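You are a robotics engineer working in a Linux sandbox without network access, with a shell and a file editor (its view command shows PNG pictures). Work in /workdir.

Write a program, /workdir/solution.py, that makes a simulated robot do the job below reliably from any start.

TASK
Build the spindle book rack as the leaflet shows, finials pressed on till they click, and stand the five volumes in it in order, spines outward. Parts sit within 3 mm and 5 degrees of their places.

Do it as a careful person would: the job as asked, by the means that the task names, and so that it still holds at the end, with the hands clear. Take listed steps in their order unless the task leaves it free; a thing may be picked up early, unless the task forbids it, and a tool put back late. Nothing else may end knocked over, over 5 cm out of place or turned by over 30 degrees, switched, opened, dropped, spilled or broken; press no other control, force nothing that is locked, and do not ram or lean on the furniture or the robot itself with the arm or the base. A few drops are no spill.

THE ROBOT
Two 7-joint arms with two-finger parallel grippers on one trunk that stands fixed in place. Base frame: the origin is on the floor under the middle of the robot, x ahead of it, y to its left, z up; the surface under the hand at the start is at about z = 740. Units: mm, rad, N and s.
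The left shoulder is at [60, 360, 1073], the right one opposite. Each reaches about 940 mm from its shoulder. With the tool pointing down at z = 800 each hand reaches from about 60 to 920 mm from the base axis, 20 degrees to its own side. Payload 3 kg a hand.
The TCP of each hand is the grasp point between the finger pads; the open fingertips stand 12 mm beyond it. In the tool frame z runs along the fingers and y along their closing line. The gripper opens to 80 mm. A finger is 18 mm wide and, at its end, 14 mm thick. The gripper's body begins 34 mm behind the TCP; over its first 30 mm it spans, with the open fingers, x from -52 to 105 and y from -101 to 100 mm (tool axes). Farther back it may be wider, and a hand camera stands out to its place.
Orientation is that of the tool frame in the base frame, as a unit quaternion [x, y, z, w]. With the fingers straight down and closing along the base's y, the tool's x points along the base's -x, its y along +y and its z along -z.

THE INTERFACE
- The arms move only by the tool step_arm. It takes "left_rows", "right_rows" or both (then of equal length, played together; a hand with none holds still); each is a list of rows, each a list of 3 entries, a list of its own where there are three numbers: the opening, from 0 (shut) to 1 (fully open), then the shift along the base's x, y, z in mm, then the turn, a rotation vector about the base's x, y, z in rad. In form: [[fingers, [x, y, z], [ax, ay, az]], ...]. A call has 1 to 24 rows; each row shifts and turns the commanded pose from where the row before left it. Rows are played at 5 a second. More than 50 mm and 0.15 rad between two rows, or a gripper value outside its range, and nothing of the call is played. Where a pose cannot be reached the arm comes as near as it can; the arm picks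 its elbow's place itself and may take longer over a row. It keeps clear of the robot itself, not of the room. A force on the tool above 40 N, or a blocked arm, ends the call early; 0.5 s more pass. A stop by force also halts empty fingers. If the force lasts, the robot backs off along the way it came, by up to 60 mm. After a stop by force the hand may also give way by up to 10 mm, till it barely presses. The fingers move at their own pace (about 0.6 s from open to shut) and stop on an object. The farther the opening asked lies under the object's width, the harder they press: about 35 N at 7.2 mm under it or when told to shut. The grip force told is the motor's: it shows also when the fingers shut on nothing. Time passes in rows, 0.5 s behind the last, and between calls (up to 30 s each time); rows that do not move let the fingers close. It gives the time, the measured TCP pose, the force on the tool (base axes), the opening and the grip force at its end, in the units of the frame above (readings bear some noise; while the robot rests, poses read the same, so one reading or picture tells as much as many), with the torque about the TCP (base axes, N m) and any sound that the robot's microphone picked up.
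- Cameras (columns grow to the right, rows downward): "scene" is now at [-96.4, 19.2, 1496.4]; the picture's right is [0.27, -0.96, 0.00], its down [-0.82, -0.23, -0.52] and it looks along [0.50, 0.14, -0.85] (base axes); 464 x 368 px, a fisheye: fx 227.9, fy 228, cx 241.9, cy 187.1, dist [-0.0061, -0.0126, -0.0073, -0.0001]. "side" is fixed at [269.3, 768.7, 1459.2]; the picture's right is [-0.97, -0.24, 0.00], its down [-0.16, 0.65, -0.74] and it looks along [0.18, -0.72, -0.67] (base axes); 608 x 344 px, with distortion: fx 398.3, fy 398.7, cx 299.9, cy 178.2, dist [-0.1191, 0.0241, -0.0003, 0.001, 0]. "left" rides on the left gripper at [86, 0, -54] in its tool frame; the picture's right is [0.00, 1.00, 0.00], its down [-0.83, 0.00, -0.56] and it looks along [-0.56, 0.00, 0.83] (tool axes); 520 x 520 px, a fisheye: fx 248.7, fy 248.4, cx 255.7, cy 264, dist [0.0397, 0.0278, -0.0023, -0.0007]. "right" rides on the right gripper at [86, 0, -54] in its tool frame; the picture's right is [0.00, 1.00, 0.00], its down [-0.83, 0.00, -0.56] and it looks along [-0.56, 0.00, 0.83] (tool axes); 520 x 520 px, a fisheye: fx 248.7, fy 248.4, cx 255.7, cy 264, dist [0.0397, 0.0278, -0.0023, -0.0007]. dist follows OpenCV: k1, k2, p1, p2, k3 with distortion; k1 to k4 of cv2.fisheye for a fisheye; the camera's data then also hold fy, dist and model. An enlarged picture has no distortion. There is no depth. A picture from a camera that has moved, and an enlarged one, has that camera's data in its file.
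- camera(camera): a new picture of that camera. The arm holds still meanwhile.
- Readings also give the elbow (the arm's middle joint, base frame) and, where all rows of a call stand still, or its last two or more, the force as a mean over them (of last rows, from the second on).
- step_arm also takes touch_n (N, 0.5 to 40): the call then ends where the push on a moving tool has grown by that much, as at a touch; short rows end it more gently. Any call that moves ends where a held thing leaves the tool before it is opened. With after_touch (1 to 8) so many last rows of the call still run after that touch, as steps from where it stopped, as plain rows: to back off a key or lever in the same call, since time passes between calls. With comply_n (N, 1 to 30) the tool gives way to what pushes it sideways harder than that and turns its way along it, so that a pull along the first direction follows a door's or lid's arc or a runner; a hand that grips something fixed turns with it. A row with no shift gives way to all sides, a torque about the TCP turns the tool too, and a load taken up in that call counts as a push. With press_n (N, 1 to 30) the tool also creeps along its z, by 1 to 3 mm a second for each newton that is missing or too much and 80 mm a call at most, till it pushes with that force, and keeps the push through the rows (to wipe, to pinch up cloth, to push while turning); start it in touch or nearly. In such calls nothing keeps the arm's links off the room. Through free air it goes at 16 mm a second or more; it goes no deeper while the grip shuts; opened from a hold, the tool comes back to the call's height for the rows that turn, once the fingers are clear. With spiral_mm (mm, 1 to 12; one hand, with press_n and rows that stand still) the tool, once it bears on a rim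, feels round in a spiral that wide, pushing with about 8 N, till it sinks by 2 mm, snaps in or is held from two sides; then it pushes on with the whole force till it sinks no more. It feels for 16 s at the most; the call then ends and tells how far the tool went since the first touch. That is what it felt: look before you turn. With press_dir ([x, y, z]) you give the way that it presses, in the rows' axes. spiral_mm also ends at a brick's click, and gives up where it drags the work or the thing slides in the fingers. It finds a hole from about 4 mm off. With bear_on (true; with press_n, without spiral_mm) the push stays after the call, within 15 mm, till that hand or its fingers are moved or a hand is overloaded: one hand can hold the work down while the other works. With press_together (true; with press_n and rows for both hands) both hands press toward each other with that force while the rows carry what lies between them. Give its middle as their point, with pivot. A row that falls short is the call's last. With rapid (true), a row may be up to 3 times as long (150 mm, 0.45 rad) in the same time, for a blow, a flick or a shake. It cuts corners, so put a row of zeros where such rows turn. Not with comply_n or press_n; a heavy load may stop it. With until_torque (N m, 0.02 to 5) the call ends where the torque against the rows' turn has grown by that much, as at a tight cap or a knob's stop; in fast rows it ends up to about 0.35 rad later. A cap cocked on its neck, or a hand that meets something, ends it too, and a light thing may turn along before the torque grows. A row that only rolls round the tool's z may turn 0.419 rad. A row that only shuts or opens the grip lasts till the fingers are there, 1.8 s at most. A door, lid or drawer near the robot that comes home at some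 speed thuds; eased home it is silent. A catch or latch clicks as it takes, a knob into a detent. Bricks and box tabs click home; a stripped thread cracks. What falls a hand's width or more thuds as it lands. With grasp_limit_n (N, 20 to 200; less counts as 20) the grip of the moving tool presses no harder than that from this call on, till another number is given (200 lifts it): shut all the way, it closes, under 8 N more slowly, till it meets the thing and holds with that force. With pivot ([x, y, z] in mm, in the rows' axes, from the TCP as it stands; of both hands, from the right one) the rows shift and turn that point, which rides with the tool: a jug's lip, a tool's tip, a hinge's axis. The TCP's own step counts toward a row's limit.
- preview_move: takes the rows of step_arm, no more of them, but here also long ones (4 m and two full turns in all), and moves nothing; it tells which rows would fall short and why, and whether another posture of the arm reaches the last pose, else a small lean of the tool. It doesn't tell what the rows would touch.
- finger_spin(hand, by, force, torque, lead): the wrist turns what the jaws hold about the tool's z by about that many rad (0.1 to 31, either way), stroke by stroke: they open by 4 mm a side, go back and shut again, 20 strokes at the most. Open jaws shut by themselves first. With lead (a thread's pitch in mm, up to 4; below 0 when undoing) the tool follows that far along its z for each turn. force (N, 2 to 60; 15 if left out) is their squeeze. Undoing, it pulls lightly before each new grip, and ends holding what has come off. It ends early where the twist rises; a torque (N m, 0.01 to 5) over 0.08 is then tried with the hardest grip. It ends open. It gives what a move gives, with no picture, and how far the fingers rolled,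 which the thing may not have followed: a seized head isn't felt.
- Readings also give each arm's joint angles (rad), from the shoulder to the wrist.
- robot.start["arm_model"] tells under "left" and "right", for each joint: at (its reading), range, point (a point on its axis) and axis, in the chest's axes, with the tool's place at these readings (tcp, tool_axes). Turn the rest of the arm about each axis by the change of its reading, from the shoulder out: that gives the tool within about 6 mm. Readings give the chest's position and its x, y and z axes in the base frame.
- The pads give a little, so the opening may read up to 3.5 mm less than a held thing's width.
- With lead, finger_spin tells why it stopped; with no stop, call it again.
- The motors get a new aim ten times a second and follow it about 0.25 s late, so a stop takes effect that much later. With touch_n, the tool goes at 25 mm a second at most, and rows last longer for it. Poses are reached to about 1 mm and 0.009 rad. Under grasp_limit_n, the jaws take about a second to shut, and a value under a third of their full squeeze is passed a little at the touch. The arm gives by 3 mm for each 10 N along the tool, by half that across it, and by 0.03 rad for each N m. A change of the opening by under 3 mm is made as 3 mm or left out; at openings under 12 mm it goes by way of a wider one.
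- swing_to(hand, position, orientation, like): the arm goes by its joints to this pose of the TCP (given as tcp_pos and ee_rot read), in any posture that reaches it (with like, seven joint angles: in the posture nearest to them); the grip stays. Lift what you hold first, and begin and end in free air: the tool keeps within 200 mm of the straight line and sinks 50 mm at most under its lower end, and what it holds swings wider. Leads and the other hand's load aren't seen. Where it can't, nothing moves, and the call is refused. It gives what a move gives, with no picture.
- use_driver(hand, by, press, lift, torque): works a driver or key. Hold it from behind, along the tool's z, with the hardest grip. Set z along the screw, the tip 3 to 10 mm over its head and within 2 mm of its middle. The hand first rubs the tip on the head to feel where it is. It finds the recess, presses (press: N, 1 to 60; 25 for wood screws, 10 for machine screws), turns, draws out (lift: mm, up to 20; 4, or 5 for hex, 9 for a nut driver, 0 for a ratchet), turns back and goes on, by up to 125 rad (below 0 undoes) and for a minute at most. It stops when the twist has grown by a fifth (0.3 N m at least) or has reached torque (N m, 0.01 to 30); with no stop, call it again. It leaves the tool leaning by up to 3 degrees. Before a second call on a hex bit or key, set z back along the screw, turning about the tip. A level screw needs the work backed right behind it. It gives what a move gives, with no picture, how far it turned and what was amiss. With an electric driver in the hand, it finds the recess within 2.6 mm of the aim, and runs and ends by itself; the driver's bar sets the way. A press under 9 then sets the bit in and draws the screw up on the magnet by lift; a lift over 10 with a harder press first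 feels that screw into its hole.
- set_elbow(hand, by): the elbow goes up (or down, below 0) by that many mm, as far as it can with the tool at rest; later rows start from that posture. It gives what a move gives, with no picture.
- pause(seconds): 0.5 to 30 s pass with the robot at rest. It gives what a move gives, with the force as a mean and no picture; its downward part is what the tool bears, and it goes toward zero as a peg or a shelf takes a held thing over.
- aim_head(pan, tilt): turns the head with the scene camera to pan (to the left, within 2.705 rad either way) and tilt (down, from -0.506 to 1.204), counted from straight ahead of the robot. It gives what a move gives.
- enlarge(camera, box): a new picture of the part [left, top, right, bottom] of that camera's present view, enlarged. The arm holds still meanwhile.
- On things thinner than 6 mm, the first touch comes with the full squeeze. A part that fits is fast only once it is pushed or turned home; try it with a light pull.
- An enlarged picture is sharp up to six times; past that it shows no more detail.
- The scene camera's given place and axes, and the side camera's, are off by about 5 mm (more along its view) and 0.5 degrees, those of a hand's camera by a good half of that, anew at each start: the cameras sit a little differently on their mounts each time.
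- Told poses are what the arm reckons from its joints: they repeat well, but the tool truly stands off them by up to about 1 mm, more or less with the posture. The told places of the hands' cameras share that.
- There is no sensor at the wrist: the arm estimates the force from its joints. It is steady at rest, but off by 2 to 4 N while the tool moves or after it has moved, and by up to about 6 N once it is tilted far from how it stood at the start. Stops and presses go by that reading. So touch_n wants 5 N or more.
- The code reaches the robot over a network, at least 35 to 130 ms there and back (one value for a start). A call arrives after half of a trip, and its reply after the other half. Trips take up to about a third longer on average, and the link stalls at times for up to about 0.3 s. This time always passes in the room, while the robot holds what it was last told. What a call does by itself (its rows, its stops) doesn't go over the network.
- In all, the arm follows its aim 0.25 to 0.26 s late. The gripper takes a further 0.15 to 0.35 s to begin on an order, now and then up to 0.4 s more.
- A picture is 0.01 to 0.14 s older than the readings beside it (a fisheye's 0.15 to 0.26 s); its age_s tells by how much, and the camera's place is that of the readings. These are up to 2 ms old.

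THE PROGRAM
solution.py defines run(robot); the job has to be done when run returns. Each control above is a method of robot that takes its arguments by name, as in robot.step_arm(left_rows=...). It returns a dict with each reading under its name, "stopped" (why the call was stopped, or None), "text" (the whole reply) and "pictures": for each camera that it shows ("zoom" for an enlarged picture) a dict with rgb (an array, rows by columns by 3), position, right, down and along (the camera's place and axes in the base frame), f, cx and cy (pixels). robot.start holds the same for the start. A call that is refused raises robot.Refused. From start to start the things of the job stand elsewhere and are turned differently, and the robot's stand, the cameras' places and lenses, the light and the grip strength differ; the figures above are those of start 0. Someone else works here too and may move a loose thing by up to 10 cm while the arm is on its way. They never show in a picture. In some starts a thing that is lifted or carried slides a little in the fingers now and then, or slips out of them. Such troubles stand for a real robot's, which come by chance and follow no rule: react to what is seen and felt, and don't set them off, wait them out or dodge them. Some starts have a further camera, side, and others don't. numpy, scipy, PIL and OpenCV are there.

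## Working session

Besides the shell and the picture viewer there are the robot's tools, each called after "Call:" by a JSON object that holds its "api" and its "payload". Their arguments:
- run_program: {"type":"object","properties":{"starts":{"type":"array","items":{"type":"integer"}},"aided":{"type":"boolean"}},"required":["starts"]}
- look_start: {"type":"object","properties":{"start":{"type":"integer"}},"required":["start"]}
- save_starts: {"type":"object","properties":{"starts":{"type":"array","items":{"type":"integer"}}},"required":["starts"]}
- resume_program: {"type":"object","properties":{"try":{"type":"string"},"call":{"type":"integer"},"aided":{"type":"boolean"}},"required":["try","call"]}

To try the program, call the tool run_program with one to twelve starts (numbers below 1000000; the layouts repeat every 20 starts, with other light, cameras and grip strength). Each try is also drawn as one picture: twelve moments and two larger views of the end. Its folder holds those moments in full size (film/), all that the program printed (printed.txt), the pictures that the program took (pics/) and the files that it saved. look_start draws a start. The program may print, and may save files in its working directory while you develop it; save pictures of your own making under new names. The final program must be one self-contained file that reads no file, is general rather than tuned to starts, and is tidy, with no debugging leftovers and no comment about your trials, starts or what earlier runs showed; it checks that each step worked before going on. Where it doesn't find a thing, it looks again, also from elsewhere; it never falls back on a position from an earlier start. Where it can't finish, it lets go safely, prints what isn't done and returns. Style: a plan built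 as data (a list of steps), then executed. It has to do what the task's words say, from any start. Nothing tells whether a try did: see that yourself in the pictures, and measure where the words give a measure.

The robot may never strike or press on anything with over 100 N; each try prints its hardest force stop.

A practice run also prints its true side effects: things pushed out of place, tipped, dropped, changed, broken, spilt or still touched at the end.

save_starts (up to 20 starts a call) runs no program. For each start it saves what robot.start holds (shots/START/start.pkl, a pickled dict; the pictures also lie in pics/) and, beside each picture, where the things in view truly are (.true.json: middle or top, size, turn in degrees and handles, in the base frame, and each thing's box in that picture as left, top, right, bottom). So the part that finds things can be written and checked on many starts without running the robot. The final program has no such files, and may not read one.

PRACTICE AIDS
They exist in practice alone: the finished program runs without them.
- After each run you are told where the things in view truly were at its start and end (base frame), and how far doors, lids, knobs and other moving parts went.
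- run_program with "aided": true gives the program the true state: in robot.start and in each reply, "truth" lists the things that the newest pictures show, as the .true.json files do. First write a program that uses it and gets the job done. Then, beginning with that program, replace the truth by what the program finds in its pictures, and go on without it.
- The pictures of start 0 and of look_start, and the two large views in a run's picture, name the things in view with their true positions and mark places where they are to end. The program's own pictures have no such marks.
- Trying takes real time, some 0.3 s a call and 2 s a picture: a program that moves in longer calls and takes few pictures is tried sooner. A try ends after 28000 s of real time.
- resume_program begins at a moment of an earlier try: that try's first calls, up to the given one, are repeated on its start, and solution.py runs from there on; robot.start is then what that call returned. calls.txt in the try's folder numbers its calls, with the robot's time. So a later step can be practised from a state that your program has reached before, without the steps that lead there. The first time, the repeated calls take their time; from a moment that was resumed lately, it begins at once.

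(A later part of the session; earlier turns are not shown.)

View /workdir/tmp/o.png

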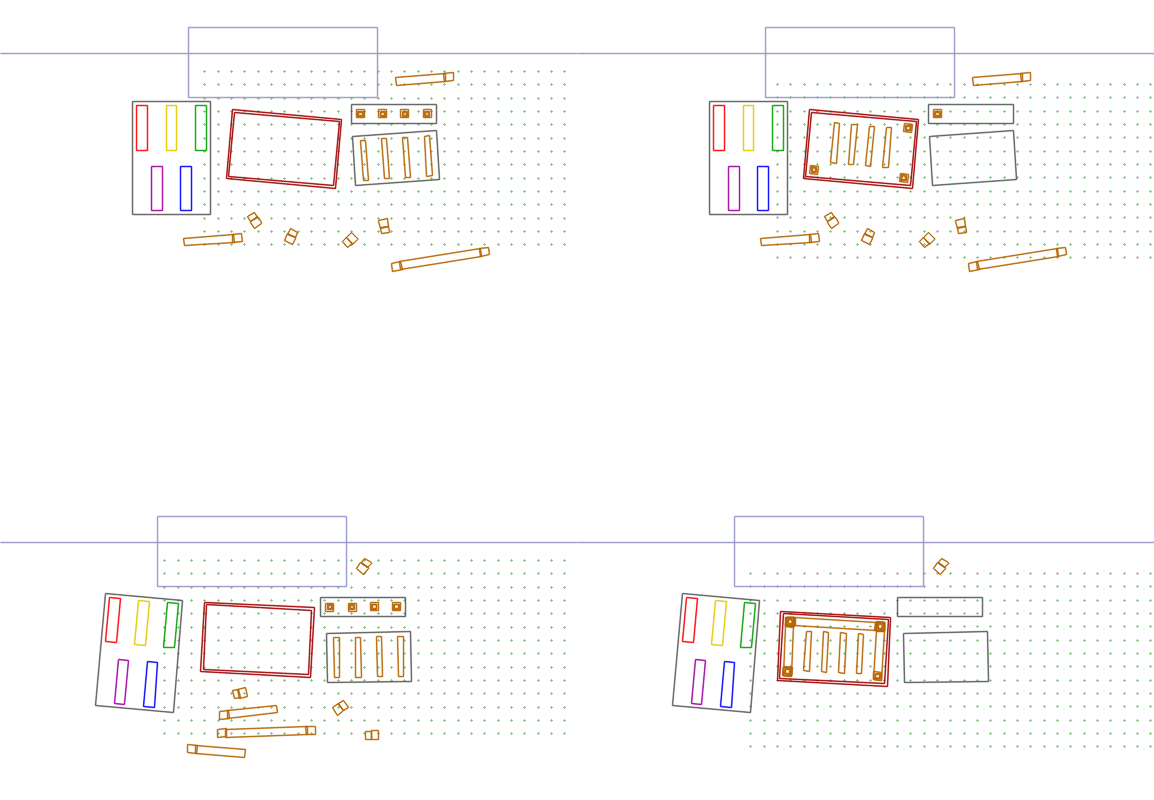

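```bash
cd /workdir; wc -l dev/src/*.py; cat dev/build.sh; cat dev/src/60_job.py
```

```text
  161 dev/src/10_geometry.py
  139 dev/src/20_shapes.py
  171 dev/src/25_parts.py
   57 dev/src/30_view.py
  118 dev/src/32_fit.py
   57 dev/src/34_scan.py
  106 dev/src/40_arm.py
  123 dev/src/45_hand.py
   77 dev/src/50_world.py
  158 dev/src/52_survey.py
  255 dev/src/55_plan.py
  452 dev/src/60_job.py
   23 dev/src/70_run.py
 1897 total
#!/bin/bash
# build.sh [tail files]: sources + optional dev tail -> solution.py
cd /workdir; cat dev/src/*.py "$@" > solution.py; python3 -m py_compile solution.py && wc -l solution.py
# ---------------------------------------------------------------- doing the job

TRIES = 10


class Job:
    def __init__(self, robot):
        self.robot = robot
        self.hands = [Hand(robot, "right"), Hand(robot, "left")]
        self.world = World()

    # ------------------------------------------------------------ moving

    def move(self, hand, goal):
        """Brings the hand to goal by a free way."""
        front = self.world.leaflet[0, 3] if self.world.leaflet is not None else np.inf
        for legs in routes(hand, goal, self.world.obstacles(hand.load) + hand.other_arm, front):
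            if len(legs) == 1 or hand.reaches(sum(legs, [])):
                break
        else:
            hand.give_up(goal, f"the {hand.name} hand finds no free way")
        stopped = (hand.play([pose for leg in legs[:-1] for pose in leg + leg[-1:]])
                   or distance(hand.pose, goal) + angle(hand.pose, goal) > 3 and hand.line(goal, 20, touch_n=12))
        if stopped:
            hand.give_up(goal, f"the {hand.name} hand was stopped on its way", 5)

    def park(self, hand):
        if distance(hand.pose, hand.home) > 20:
            self.move(hand, hand.home)

    def travel(self, hand, goal):
        """Brings the hand to goal, with the other one out of its way."""
        self.park(self.hands[hand is self.hands[0]])
        self.move(hand, goal)

    def look_from(self, hand, x, y, z):
        self.travel(hand, hand.upright_at((x, y, z)))
        return hand.look()

    # ------------------------------------------------------------ looking round

    def find_base(self):
        hand = self.hands[0]
        for x, y in ((400, -40), (520, 60), (400, 200), (520, -200)):
            found = find_rack(self.world, [self.look_from(hand, x, y, 1080)], WHOLE_TABLE, 2.5)
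            if found.support > SEEN:
                self.world.rack = found.pose
                return
        raise Trouble("the base is not to be seen")

    def calibrate(self, hand):
        x, y, _ = where(self.world.rack)
        base_views, finger_views = [], []
        for dx, dy, z, opening in ((-130, 90, 1000, 80), (-30, 10, 970, 24)):
            hand.set_fingers(opening)
            self.travel(hand, hand.upright_at((x + dx, y + dy * hand.side, z)))
            base_views.append(hand.look(BASE.boxes.grown(15).at(self.world.rack).corners()))
            finger_views.append((hand.look(fingers(hand.gap)[::3].grown(8).at(hand.pose).corners()), hand.gap))
        found = calibrate_camera(hand, self.world.rack, base_views, finger_views)
        if found.support < 0.65:
            raise Trouble(f"the {hand.name} camera could not be calibrated")
        self.world.rack = found.pose

    def tour(self, hand):
        """Views of the hand's side of the table."""
        x, y, _ = where(self.world.rack)
        hand.set_fingers(80)
        stations = ([(-20, 20), (-130, 90), (-10, 260), (-240, 150)] if hand.side > 0 else
                    [(-20, -20), (-130, -90), (-10, -250), (-20, -440), (-200, -420), (-240, -150)])
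        return [self.look_from(hand, x + dx, y + dy, 1000) for dx, dy in stations]

    def survey(self):
        world = self.world = World()
        self.find_base()
        tours = []
        for hand in self.hands:
            self.calibrate(hand)
            tours.append(self.tour(hand))
        right, left = tours
        for part in ("divider", "spindle"):
            world.things += [Thing(part, pose) for pose in find_holder(world, right, part)]
        world.things += name_volumes(world, left, find_holder(world, left, "volume"), table_tint(world, left))
        find_backdrop(world, right[:3] + left[:2])
        find_missing(world, right + left)
        find_spots(world, right + left, table_tint(world, right + left))

    def look_round(self):
        """Checks all that is known of the loose parts, and looks for those that are missing."""
        world = self.world
        views = [view for hand in self.hands for view in self.tour(hand)]
        for thing in world.loose():
            found = match_resting(thing.kind.shape, thing.pose, views, world.screens(thing))
            if found.support > 0.4:
                thing.pose = found.pose
            else:
                world.things.remove(thing)
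        find_missing(world, views)

    def recover(self):
        """Gets the hands clear after a trouble, and finds out how things stand."""
        world = self.world
        for hand in self.hands:
            if hand.load and not hand.grips(hand.load.kind.width):
                world.things.remove(hand.load)
                hand.load = None
            if not hand.load and hand.opening == 0:
                hand.set_fingers(hand.gap + TAKE_PLAY)
            if hand.body().gaps(hand.pose, world.obstacles(hand.load))[0] < 10:
                hand.rise(LOOK_RISE)
        if any(map(world.missing, KINDS)) and not any(hand.load for hand in self.hands):
            self.look_round()

    def attempt(self, step, *arguments):
        """Does a step of the plan; after a trouble it takes stock and tries again."""
        for hand in self.hands:
            hand.setbacks.clear()
        for count in range(1, TRIES + 1):
            try:
                if count > 1:
                    self.recover()
                return step(self, *arguments)
            except (Trouble, self.robot.Refused):
                if count == TRIES:
                    raise

    # ------------------------------------------------------------ taking and leaving

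    def sight(self, hand, thing):
        """Measures a thing from close by."""
        shape = thing.kind.shape
        view = hand.look(shape.boxes.grown(12).at(thing.pose).corners())
        found = match_resting(shape, thing.pose, [view], self.world.screens(thing))
        if found.support < SEEN:
            if not thing.seat:
                self.world.things.remove(thing)
            raise Trouble(f"the {thing.part} is not where it was")
        thing.pose = found.pose

    def grasp(self, thing, way):
        """Shuts the jaws on a thing where it stands."""
        hand, kind, planned = way.hand, thing.kind, thing.pose
        hand.set_fingers(kind.width + TAKE_PLAY)
        self.travel(hand, shift(z=LOOK_RISE) @ way.tool)
        self.sight(hand, thing)
        tool = thing.pose @ inverse(planned) @ way.tool
        if distance(tool, way.tool) > 5 or angle(tool, way.tool) > 12:
            raise Trouble(f"the {thing.part} lies otherwise than it did")
        hand.line(shift(z=25) @ tool)
        if hand.line(tool, 8, touch_n=8):
            hand.give_up(tool, f"the fingers met something on their way to the {thing.part}", 3)
        hand.set_fingers(0)
        if not hand.grips(kind.width):
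            hand.give_up(tool, f"the jaws missed the {thing.part}", 3)

    def take(self, thing, way):
        hand = way.hand
        self.grasp(thing, way)
        held = inverse(hand.pose) @ thing.pose
        centre = (inverse(hand.pose) @ thing.pose @ way.grip.pose)[1, 3]
        hand.load, hand.held = thing, shift(y=-centre) @ held
        hand.source = Way(0.0, hand, tool=hand.pose, target=thing.pose)
        if hand.rise(25, 8) or not hand.grips(thing.kind.width):
            raise Trouble(f"the {thing.part} did not come along")

    def let_go(self, hand):
        thing = hand.load
        thing.pose, hand.load = hand.load_pose(), None
        hand.set_fingers(thing.kind.width + LEAVE_PLAY)
        hand.rise(LOOK_RISE)
        return thing

    def set_down(self, way):
        hand = way.hand
        self.travel(hand, shift(z=25) @ way.tool)
        hand.line(shift(z=-1) @ way.tool, 4, touch_n=6)
        thing = self.let_go(hand)
        thing.pose = way.target
        self.sight(hand, thing)

    def relocate(self, thing, take, leave):
        self.take(thing, take)
        self.set_down(leave)

    def empty_hands(self):
        for hand in self.hands:
            if hand.load:
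                self.set_down(hand.source)

    # ------------------------------------------------------------ the rack

    def measure_rack(self, views, about=np.eye(4), enough=GLIMPSED):
        """Fits the rack to the views, most closely at the pose about in its own frame; gives whether it is there."""
        world = self.world
        found = fit(world.rack_shape().at(inverse(about)), world.rack @ about, views, (2, 2, 0.6, 0, 0, 0.8),
                    world.screens(rack=False))
        if found.support > enough:
            world.move_rack(found.pose @ inverse(about))
        return found.support > enough

    def watch_rack(self, hand):
        """Looks whether the rack stands where it stood, and else for where it has gone."""
        world, before = self.world, self.world.rack
        views = [hand.look()]
        if not self.measure_rack(views, enough=SEEN):
            found = find_rack(world, views, around(before, 130))
            for dx, dy in ((-130, 0), (-40, 100), (-40, -100)):
                if found.support < (GLIMPSED if distance(found.pose, before) < 5 else SEEN):
                    views.append(self.look_from(hand, *where(before)[:2] + (dx, dy), 1080))
                    found = find_rack(world, views, around(before, 130))
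            if found.support < GLIMPSED:
                raise Trouble("the rack is not to be seen")
            world.move_rack(found.pose)
        return len(views) == 1 and distance(before, world.rack) < 5 and angle(before, world.rack) < 2

    def draw_rack(self, goal):
        world = self.world
        way = way_to_hook(world, self.hands, goal)
        if way.cost == np.inf:
            raise Trouble("there is no room for the fingers behind the base")
        hand, hook = way.hand, inverse(world.rack) @ way.tool
        hand.set_fingers(80)
        self.travel(hand, shift(z=100) @ way.tool)
        if not self.watch_rack(hand):
            raise Trouble("the rack is not where it was")
        self.move(hand, shift(z=25) @ world.rack @ hook)
        if hand.line(world.rack @ hook, 5, touch_n=8):
            raise Trouble("the fingers met something behind the base")
        tools = rack_path(world.rack, shift(-HOOK_PLAY - 6) @ goal) @ hook
        hand.play(list(tools), touch_n=35)
        world.move_rack(shift(HOOK_PLAY + 5) @ flat(*where(hand.pose @ inverse(hook))[:2], TABLE, heading(goal)))
        hand.line(shift(HOOK_PLAY + 2) @ hand.pose)
        hand.rise(100)
        self.watch_rack(hand)

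    def slide(self, thing, way):
        """Draws a thing over the table under the fingertips."""
        hand, planned = way.hand, thing.pose
        hand.set_fingers(0)
        self.travel(hand, shift(z=LOOK_RISE) @ way.tool)
        self.sight(hand, thing)
        tool = shift(*where(thing.pose) - where(planned)) @ way.tool
        hand.line(shift(z=8) @ tool)
        hand.line(shift(z=-3) @ tool, 3, touch_n=6)
        motion = shift(*where(way.target) - where(planned))
        hand.line(motion @ hand.pose, 8, press_n=8, press_dir=[0, 0, -1])
        thing.pose = motion @ thing.pose
        hand.rise(LOOK_RISE)
        self.sight(hand, thing)

    def put_within_reach(self, thing, later, seat):
        """Moves a thing such that, in the later world, it can be taken to this seat; gives whether that was done."""
        world = self.world
        if not can_take(world, self.hands, thing):
            way = way_to_slide(world, self.hands, thing)
            if way.cost < np.inf:
                self.slide(thing, way)
        take, leave = detour(world, later, self.hands, thing, seat)
        if take.cost < np.inf:
            self.relocate(thing, take, leave)
        return take.cost < np.inf

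    def clear(self, goal):
        """Moves the loose parts that the rack will run into on its way to goal, or hide there."""
        world = self.world
        for thing in 2 * world.lying():
            seat = first_seat(world, thing)
            later = world.before(seat, goal, thing)
            in_path = BASE.boxes.gaps(rack_path(world.rack, goal), thing.kind.shape.boxes.at(thing.pose)).min() < 10
            now, then = (take_costs(some, self.hands, thing, [thing.pose])[0] for some in (world, later))
            if in_path or then >= max(8, now + 2):
                self.put_within_reach(thing, later, seat)

    def make_room(self):
        """Sees to it that the hands will have room at every seat and every loose part."""
        self.empty_hands()
        for _ in range(4):
            goal = roomy_pose(self.world, self.hands)
            self.clear(goal)
            if distance(goal, self.world.rack) < 1:
                return
            self.draw_rack(goal)

    # ------------------------------------------------------------ fitting the parts

    def fetch(self, seat):
        """Takes a part for this seat, and gives the hand that holds it."""
        world = self.world
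        if cheapest(way for hand in self.hands for way in ways_to_seat(world, hand, seat)).cost == np.inf:
            self.make_room()
        things = world.loose(seat.part)
        things = [thing for thing in things if distance(thing.pose, world.rack @ seat.pose) < 30] or things
        if not things:
            raise Trouble(f"no {seat.part} is to be seen")
        way, thing = min(((direct_way(world, self.hands, thing, seat), thing) for thing in things),
                         key=lambda pair: pair[0].cost)
        if way.cost == np.inf:
            thing = next((thing for thing in things if self.put_within_reach(thing, world, seat)), thing)
            way = direct_way(world, self.hands, thing, seat)
        if way.cost == np.inf:
            raise Trouble(f"the {seat.part} cannot be got at")
        self.take(thing, way)
        return way.hand

    def bring(self, hand, seat):
        """Carries the load to above its seat, and gives the way to let it down."""
        world, thing = self.world, hand.load
        for _ in range(3):
            way = cheapest(ways_to_seat(world, hand, seat, thing, [Grip(inverse(hand.held))]))
            if way.cost == np.inf:
                self.empty_hands()
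                raise Trouble(f"there is no room for the hand at the {seat.name}")
            way.target = inverse(world.rack) @ way.target
            height = max(CLEAR_HEIGHTS[seat in VOLUME_SEATS] - hand.body().lowest(way.tool), thing.kind.mouth + 25)
            self.travel(hand, shift(z=height) @ way.tool)
            if self.watch_rack(hand):
                return way
        raise Trouble("the rack does not stay in its place")

    def over(self, hand, way, height):
        """The tool's pose that holds the load that far over its seat."""
        return shift(z=height) @ self.world.rack @ way.target @ inverse(hand.held)

    def look_at_mouth(self, hand, way):
        kind = hand.load.kind
        return hand.look(kind.shape.boxes.grown(14).at(self.world.rack @ way.target @ shift(z=kind.mouth)).corners())

    def measure_pin(self, views, seat):
        """Shifts the rack to where the views show the pin of this finial's seat; gives whether they do."""
        world = self.world
        found = fit(PIN, world.rack @ seat.pose, views, (2.5, 2.5, 1, 0, 0, 0))
        if found.support > GLIMPSED:
            world.move_rack(found.pose @ inverse(seat.pose))
        return found.support > GLIMPSED

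    def aim(self, hand, seat, way):
        """Brings the load squarely over the mouth of its seat."""
        world, mouth = self.world, hand.load.kind.mouth
        self.move(hand, self.over(hand, way, mouth + 16))
        views = []
        if seat in FINIAL_SEATS:
            for aside in (-25, 25):
                pose = self.over(hand, way, mouth + 16) @ shift(y=aside)
                if hand.body().gaps(pose, world.obstacles(hand.load))[0] > 6:
                    hand.line(pose)
                    views.append(self.look_at_mouth(hand, way))
            hand.line(self.over(hand, way, mouth + 16))
        for height in (8, 5, 5):
            views.append(self.look_at_mouth(hand, way))
            if not (self.measure_pin(views, seat) if seat in FINIAL_SEATS else self.measure_rack(views[-1:], seat.pose)):
                raise Trouble("the rack is not where it was")
            error = inverse(world.rack @ way.target) @ hand.load_pose()
            if height == 5 and length(error[:2, 3]) < 0.8 and angle(error, np.eye(4)) < 1.2:
                break
            hand.line(self.over(hand, way, mouth + height))

    def insert(self, hand, way):
        """Lets the load down into its seat, and gives whether it went in."""
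        mouth, target = hand.load.kind.mouth, self.over(hand, way, 0)
        hand.line(shift(z=mouth + 2) @ target)
        hand.line(shift(z=way.release) @ target, 4, touch_n=14)
        return hand.pose[2, 3] - target[2, 3] < max(mouth - 4, way.release + 2)

    def shelve(self, hand, way):
        """Lets a volume down into its bay, leaning it so that the finger gets past the volume to its left."""
        place = self.world.rack @ way.target
        hand.line(self.over(hand, way, hand.load.kind.mouth + 2))
        if hand.line(self.over(hand, way, 22), 4, touch_n=10):
            return False
        for lean in (1, 2):
            tool = place @ shift(-0.4 * lean) @ turn(Y, lean) @ inverse(hand.held)
            hand.line(shift(z=20) @ tool)
            hand.line(shift(z=0.5) @ tool, 4, touch_n=8)
            if hand.pose[2, 3] - tool[2, 3] < 5:
                break
        return True

    def push_on(self, hand, way):
        """Feels a finial onto its pin, along the camera's line of sight, and pushes it home; gives whether it went on."""
        mouth, target = hand.load.kind.mouth, self.over(hand, way, 0)
        sight = unit(np.cross(target[:3, 1], Z))
        for off in (0, 1.3, -1.3, 2.6, -2.6, 3.9, -3.9):
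            tool = shift(*off * sight) @ target
            hand.line(shift(z=mouth + 3) @ tool)
            hand.line(tool, 2, touch_n=7)
            if hand.pose[2, 3] - target[2, 3] < 3.2:
                hand.line(shift(z=-11) @ tool, 1.5, touch_n=28)
                return True
            hand.rise(target[2, 3] + mouth + 3 - hand.pose[2, 3])
        return False

    def inspect(self, hand, seat):
        """The pose of the part in this seat, counted from its place; None if it is not seen there."""
        world, thing = self.world, self.world.seated(seat)
        view = hand.look(thing.kind.shape.boxes.grown(25).at(thing.pose).corners())
        self.measure_rack([view], seat.pose)
        found = refit(thing.kind.shape, thing.pose, [view], (1.5, 3, 3, 3, 3, 1), [shift(z=z) for z in (0, 6, 12)],
                      world.screens(thing))
        return inverse(thing.pose) @ found.pose if found.support > GLIMPSED else None

    def place(self, seat):
        """Puts a part into this seat, and gives whether it is seen to sit right."""
        hand = next((hand for hand in self.hands if hand.load), None) or self.fetch(seat)
        clicks = hand.clicks
        lower = self.push_on if seat in FINIAL_SEATS else self.shelve if seat in VOLUME_SEATS else self.insert
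        for _ in range(3):
            way = self.bring(hand, seat)
            self.aim(hand, seat, way)
            if lower(hand, way):
                break
            hand.rise(20)
        else:
            self.empty_hands()
            raise Trouble(f"the {seat.name} does not go in")
        thing = self.let_go(hand)
        thing.seat, thing.pose = seat, self.world.rack @ seat.pose
        return seat.holds(self.inspect(hand, seat)) and (seat not in FINIAL_SEATS or hand.clicks > clicks)

    def press(self, seat):
        """Presses a part home with the shut fingers, and gives how it sits then."""
        world, thing = self.world, self.world.seated(seat)
        way = way_to_press(world, self.hands, thing)
        if way.cost == np.inf:
            raise Trouble(f"there is no room to press on the {seat.name}")
        hand, tool = way.hand, inverse(world.rack) @ way.tool
        hand.set_fingers(0)
        self.travel(hand, shift(z=LOOK_RISE) @ way.tool)
        self.watch_rack(hand)
        self.move(hand, shift(z=LOOK_RISE) @ world.rack @ tool)
        if self.inspect(hand, seat) is None:
            return None
        hand.line(shift(z=20) @ world.rack @ tool)
        hand.line(shift(z=-14) @ world.rack @ tool, 2, touch_n=32 if seat in FINIAL_SEATS else 12)
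        hand.line(shift(z=LOOK_RISE) @ world.rack @ tool)
        return self.inspect(hand, seat)

    def install(self, seat):
        """Sees to it that this seat has its part, and that the part sits right."""
        world = self.world
        if not world.seated(seat) and self.place(seat):
            return
        thing, error = world.seated(seat), self.press(seat)
        if error is None:
            world.things.remove(thing)
            raise Trouble(f"the {seat.name} is not in its place")
        if not seat.holds(error):
            thing.seat, thing.pose = None, thing.pose @ error
            raise Trouble(f"the {seat.name} does not sit right")

    def withdraw(self):
        self.empty_hands()
        for hand in self.hands:
            self.park(hand)
```

```bash
cd /workdir; cat dev/src/70_run.py; cat dev/t_go.py; cat dev/t_main.py; cat dev/lg.sh dev/sm.sh; cat dev/ed.py
```

```text
# ---------------------------------------------------------------- the plan

PLAN = [
    ("find the parts", Job.survey),
    ("make room for the hands", Job.make_room),
    *[(f"fit {seat.name}", Job.install, seat) for seat in SEATS],
    ("take the hands away", Job.withdraw),
]


def run(robot):
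    job = Job(robot)
    for done, (name, *step) in enumerate(PLAN):
        try:
            job.attempt(*step)
        except (Trouble, robot.Refused) as trouble:
            job.abandon()
            print(f"Could not {name}: {trouble}.")
            print("Not done:", ", ".join(name for name, *_ in PLAN[done:]))
            return
    print("The rack is built and the five volumes stand in it.")
def run(robot):
    job=begin(robot);t=time.time()
    steps=[('survey',Job.survey),('room',Job.make_room)]+[(s.name,Job.install,s) for s in SEATS]+[('withdraw',Job.withdraw)]
    try:
        for name,*f in steps:
            if name==globals().get('UNTIL'):break
            if globals().get('FROM') and name!=FROM and not STATES: continue
            mark(job,name);job.attempt(*f)
    except Exception: log(traceback.format_exc());print(name,traceback.format_exc()[-100:])
    print(round(time.time()-t),'s');finish(job)

# ---- dev main
import base64,zlib
def dump_state(job):
    W=job.world
    return dict(call=NC[0],rack=W.rack,leaflet=W.leaflet,things=[(t.part,t.pose,SEATS.index(t.seat) if t.seat else None) for t in W.things],spots=W.spots,
      holders=[(b.poses,b.halves) for b in (W.holders.boxes,W.holders.cores)],hedges=W.holders.edges,backdrop=(W.backdrop.poses,W.backdrop.halves),
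      hands=[dict(correction=h.correction,opening=h.opening,held=h.held,load=W.things.index(h.load) if h.load else None) for h in job.hands],
      extra={k:v for k,v in W.__dict__.items() if k not in('rack','leaflet','things','spots','holders','backdrop')})
def slim(st):
    st={k:v for k,v in st.items() if k not in('text','truth')};st['pictures']={k:{**p,'rgb':np.zeros_like(p['rgb'])} for k,p in st['pictures'].items()};return st
def restore(job,s):
    W=job.world;W.rack=s['rack'];W.leaflet=s['leaflet'];W.spots=s['spots'];W.backdrop=Boxes(*s['backdrop']);W.__dict__.update(s['extra'])
    W.holders=Shape(Boxes(*s['holders'][0]),s['hedges'],cores=Boxes(*s['holders'][1]))
    W.things=[Thing(p,P,None if k is None else SEATS[k]) for p,P,k in s['things']]
    for h,d in zip(job.hands,s['hands']):
        h.correction,h.opening,h.held=d['correction'],d['opening'],d['held'];h.load=None if d['load'] is None else W.things[d['load']]
    NC[0]=s['call']
def short(a):
    if isinstance(a,(Hand,Seat)):return a.name
    if isinstance(a,Thing):return a.part+ps(a.pose)
    if isinstance(a,Way):
        if a.hand is None:return 'NOWAY'
        _,yaw,lean=a.hand.kinematics.split(a.tool);return f'Way[{a.hand.name} c{a.cost:.1f} {where(a.tool).round().tolist()} yaw{yaw:.0f} lean{np.degrees(lean).round().tolist()[:2]} rel{a.release}]'
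    if isinstance(a,np.ndarray) and a.shape==(4,4):return ps(a)
    if isinstance(a,Match):return f'M{ps(a.pose)} s{a.support:.2f}'
    if isinstance(a,(float,np.floating)):return f'{a:.2f}'
    if isinstance(a,(int,str,bool,np.bool_)) or a is None:return str(a)
    if isinstance(a,tuple):return '('+','.join(map(short,a))+')'
    return '.'
DEPTH=[0];VS=[];FITS=[];STATES=[]
def trace(owner,name,after=None):
    f=getattr(owner,name) if owner else globals()[name]
    def g(*a,**k):
        log(' '*DEPTH[0]+f'#{NC[0]} {name}',*[short(x) for x in a if short(x)!='.']);DEPTH[0]+=1;t=time.process_time()
        try: r=f(*a,**k)
        except Trouble as e: log(' '*DEPTH[0]+f'!! {e}');raise
        finally: DEPTH[0]-=1
        t=time.process_time()-t
        if r is not None or after: log(' '*DEPTH[0]+f' ->',short(r),after(r,*a) if after else '',f'({t:.0f}s)' if t>3 and not owner else '')
        return r
    setattr(owner,name,g) if owner else globals().__setitem__(name,g)
def instrument():
    _look=Hand.look
    def look(self,points=None):
        v=_look(self,points);v.tool=self.pose;v.gap=self.gap;v.hand=self.name;VS.append(v);return v
    Hand.look=look
    _play=Hand.play
    def play(self,poses,**o):
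        a0=self.angles;r=_play(self,poses,**o)
        if poses and not r and (distance(self.pose,poses[-1])>4 or angle(self.pose,poses[-1])>2.5) and not o:
            log(f'   #{NC[0]} OFF',self.name,d6(poses[-1],self.pose),'q',[round(float(x),2) for x in self.angles],'plan',[round(float(x),2) for x in self.kinematics.solve(poses[-1])[0][0]],self.reply['text'][:150].replace('\n',' '))
        return r
    Hand.play=play
    _vi=View.__init__
    def vi(self,*a):_vi(self,*a);self.call=NC[0]
    View.__init__=vi
    _fit=fit;_best=best
    def fit2(shape,pose,views,spread,screens=Boxes()):
        m=_fit(shape,pose,views,spread,screens);m.rec=(shape,pose,views,screens)
        if sys._getframe(1).f_code.co_name not in('<genexpr>','<listcomp>','measure_load','refit'): note(m,sys._getframe(1).f_code.co_name)
        return m
    def best2(ms):
        m=_best(ms)
        if hasattr(m,'rec'):note(m,sys._getframe(1).f_code.co_name)
        return m
    def note(m,who):
        shape,pose,views,screens=m.rec
        if len(views)<3 or who=='measure_pin': log(' '*DEPTH[0]+f'{who[-7:]} @{views[-1].call} s{m.support:.2f}',d6(pose,m.pose))
        v=views[-1];e=moved(shape.outline(apply(inverse(m.pose),v.eye)),m.pose);e=e[v.covers(e[:,0])&~(v.blinds+screens).hide(e[:,0],v.eye)]
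        FITS.append((v.call,who,m.support,v.project(e[:,0]).astype(np.float32),e[:,5].any(1)))
    _mr=match_resting
    def match_resting2(shape,pose,views,screens):
        m=_mr(shape,pose,views,screens);m.rec=(shape,pose,views,screens);note(m,'resting');return m
    globals()['match_resting']=match_resting2
    _rf=refit
    def refit2(shape,pose,views,spread,starts,screens=Boxes()):
        m=_rf(shape,pose,views,spread,starts,screens)
        if sys._getframe(1).f_code.co_name!='measure_load':m.rec=(shape,pose,views,screens);note(m,'inspect')
        return m
    globals()['refit']=refit2
    globals()['fit']=fit2;globals()['best']=best2
    def tdiff(name,shape,P):
        c=(shape.boxes.at(P).corners().max(0)+shape.boxes.at(P).corners().min(0))/2
        ts=[t for t in TRUTH[0] or [] if t['name']==name]
        if not ts:return ''
        t=min(ts,key=lambda t:length(t['centre']-c))
        return f"T{(t['centre']-c).round(1).tolist()} y{wrap(t['yaw']-heading(P),90):.0f} t{t['tilt']}"
    def after(owner,name,g):
        f=getattr(owner,name)
        def h(*a,**k):
            r=f(*a,**k);x=g(*a)
            if x:LOG.seek(LOG.tell()-1);log('',x)
            return r
        setattr(owner,name,h)
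    _ml=Hand.measure_load
    def ml(h,v):
        old=h.held;_ml(h,v);shape=h.load.kind.shape
        m=_fit(shape,h.load_pose(),[v],(.01,)*6);m.rec=(shape,h.pose@old,[v],Boxes());note(m,'load')
    Hand.measure_load=ml
    after(Hand,'measure_load',lambda h,*a:tdiff(h.load.part,h.load.kind.shape,h.load_pose()))
    after(Job,'measure_rack',lambda j,*a:tdiff('rack base',BASE,j.world.rack))
    after(Job,'inspect',lambda j,h,seat:tdiff(seat.part,KINDS[seat.part].shape,j.world.rack@seat.pose))
    for n in TRACED:
        if hasattr(Job,n):trace(Job,n,(lambda r,job,hand,*a:f'F{hand.force.round(1).tolist()} gap{hand.gap}') if n in('insert','shelve','push_on') else (lambda r,job,th,way,*a:f'gap{way.hand.gap}') if n=='grasp' else None)
        elif n in globals():trace(None,n)
TRACED='press shelve set_down push_on survey draw_rack make_room install relocate grasp bring aim insert inspect watch_rack roomy_pose detour press_home recover look_round check slide push tamp'.split()
def begin(robot):
    instrument();spy=Spy(robot);R=globals().get('RESUME')
    if R:
        R=pickle.loads(zlib.decompress(base64.b64decode(R)));now=spy.start;spy.start=R['start']
    job=Job(spy)
    if R:
        restore(job,R['state'])
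        for h in job.hands:h.read(now)
    return job
def mark(job,name):
    if job.world.rack is not None: STATES.append((name,dump_state(job)))
def finish(job):
    mark(job,'end')
    vs=[dict(pic={**v.lens,'rgb':None},pose=v.pose,bp=v.blinds.poses,bh=v.blinds.halves,call=v.call,tool=v.tool,gap=v.gap,hand=v.hand,png=cv2.imencode('.jpg',v.lens['rgb'],[1,97])[1].tobytes()) for v in VS]
    pickle.dump(dict(views=vs,fits=FITS,states=STATES,start=slim(job.robot.start)),open('rec.pkl','wb'))
#!/bin/bash
# lg.sh RUN FROMPATTERN [lines] : condensed log
sed -n "/$2/,\$p" /workdir/runs/$1*/log.txt | grep -v -E 'watch_rack|-> True| aim | insert | bring | inspect [lr]' | sed 's/; the commanded pose.*SOUND/ SOUND/; s/the force on the tool changed by as much as was asked/TOUCH/' | head -${3:-60} | cut -c1-${4:-160}
#!/bin/bash
# sm.sh RUN : troubles and stops with the step they came in
for d in /workdir/runs/$1*; do echo "== $(basename $d) $(tail -1 $d/printed.txt | cut -c1-80)"; awk '/^#[0-9]+ [a-z_]+/{step=$0} /!!/{m=$0; sub(/^ */,"",m); if(m!=last||step!=ls)print substr(step,1,40) " | " substr(m,1,120); last=m; ls=step}' $d/log.txt | head -${2:-12}; done
def sub(p,a,b,n=1):
    import glob
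    p=p if '/' in p else glob.glob(f'/workdir/dev/src/{p}*')[0]
    s=open(p).read();assert s.count(a)>=1,(p,a);open(p,'w').write(s.replace(a,b) if n==0 else s.replace(a,b,n))
def between(p,a,b,new):
    import glob
    p=p if '/' in p else glob.glob(f'/workdir/dev/src/{p}*')[0]
    s=open(p).read();i=s.index(a);j=s.index(b,i) if b else len(s);open(p,'w').write(s[:i]+new+s[j:])
```

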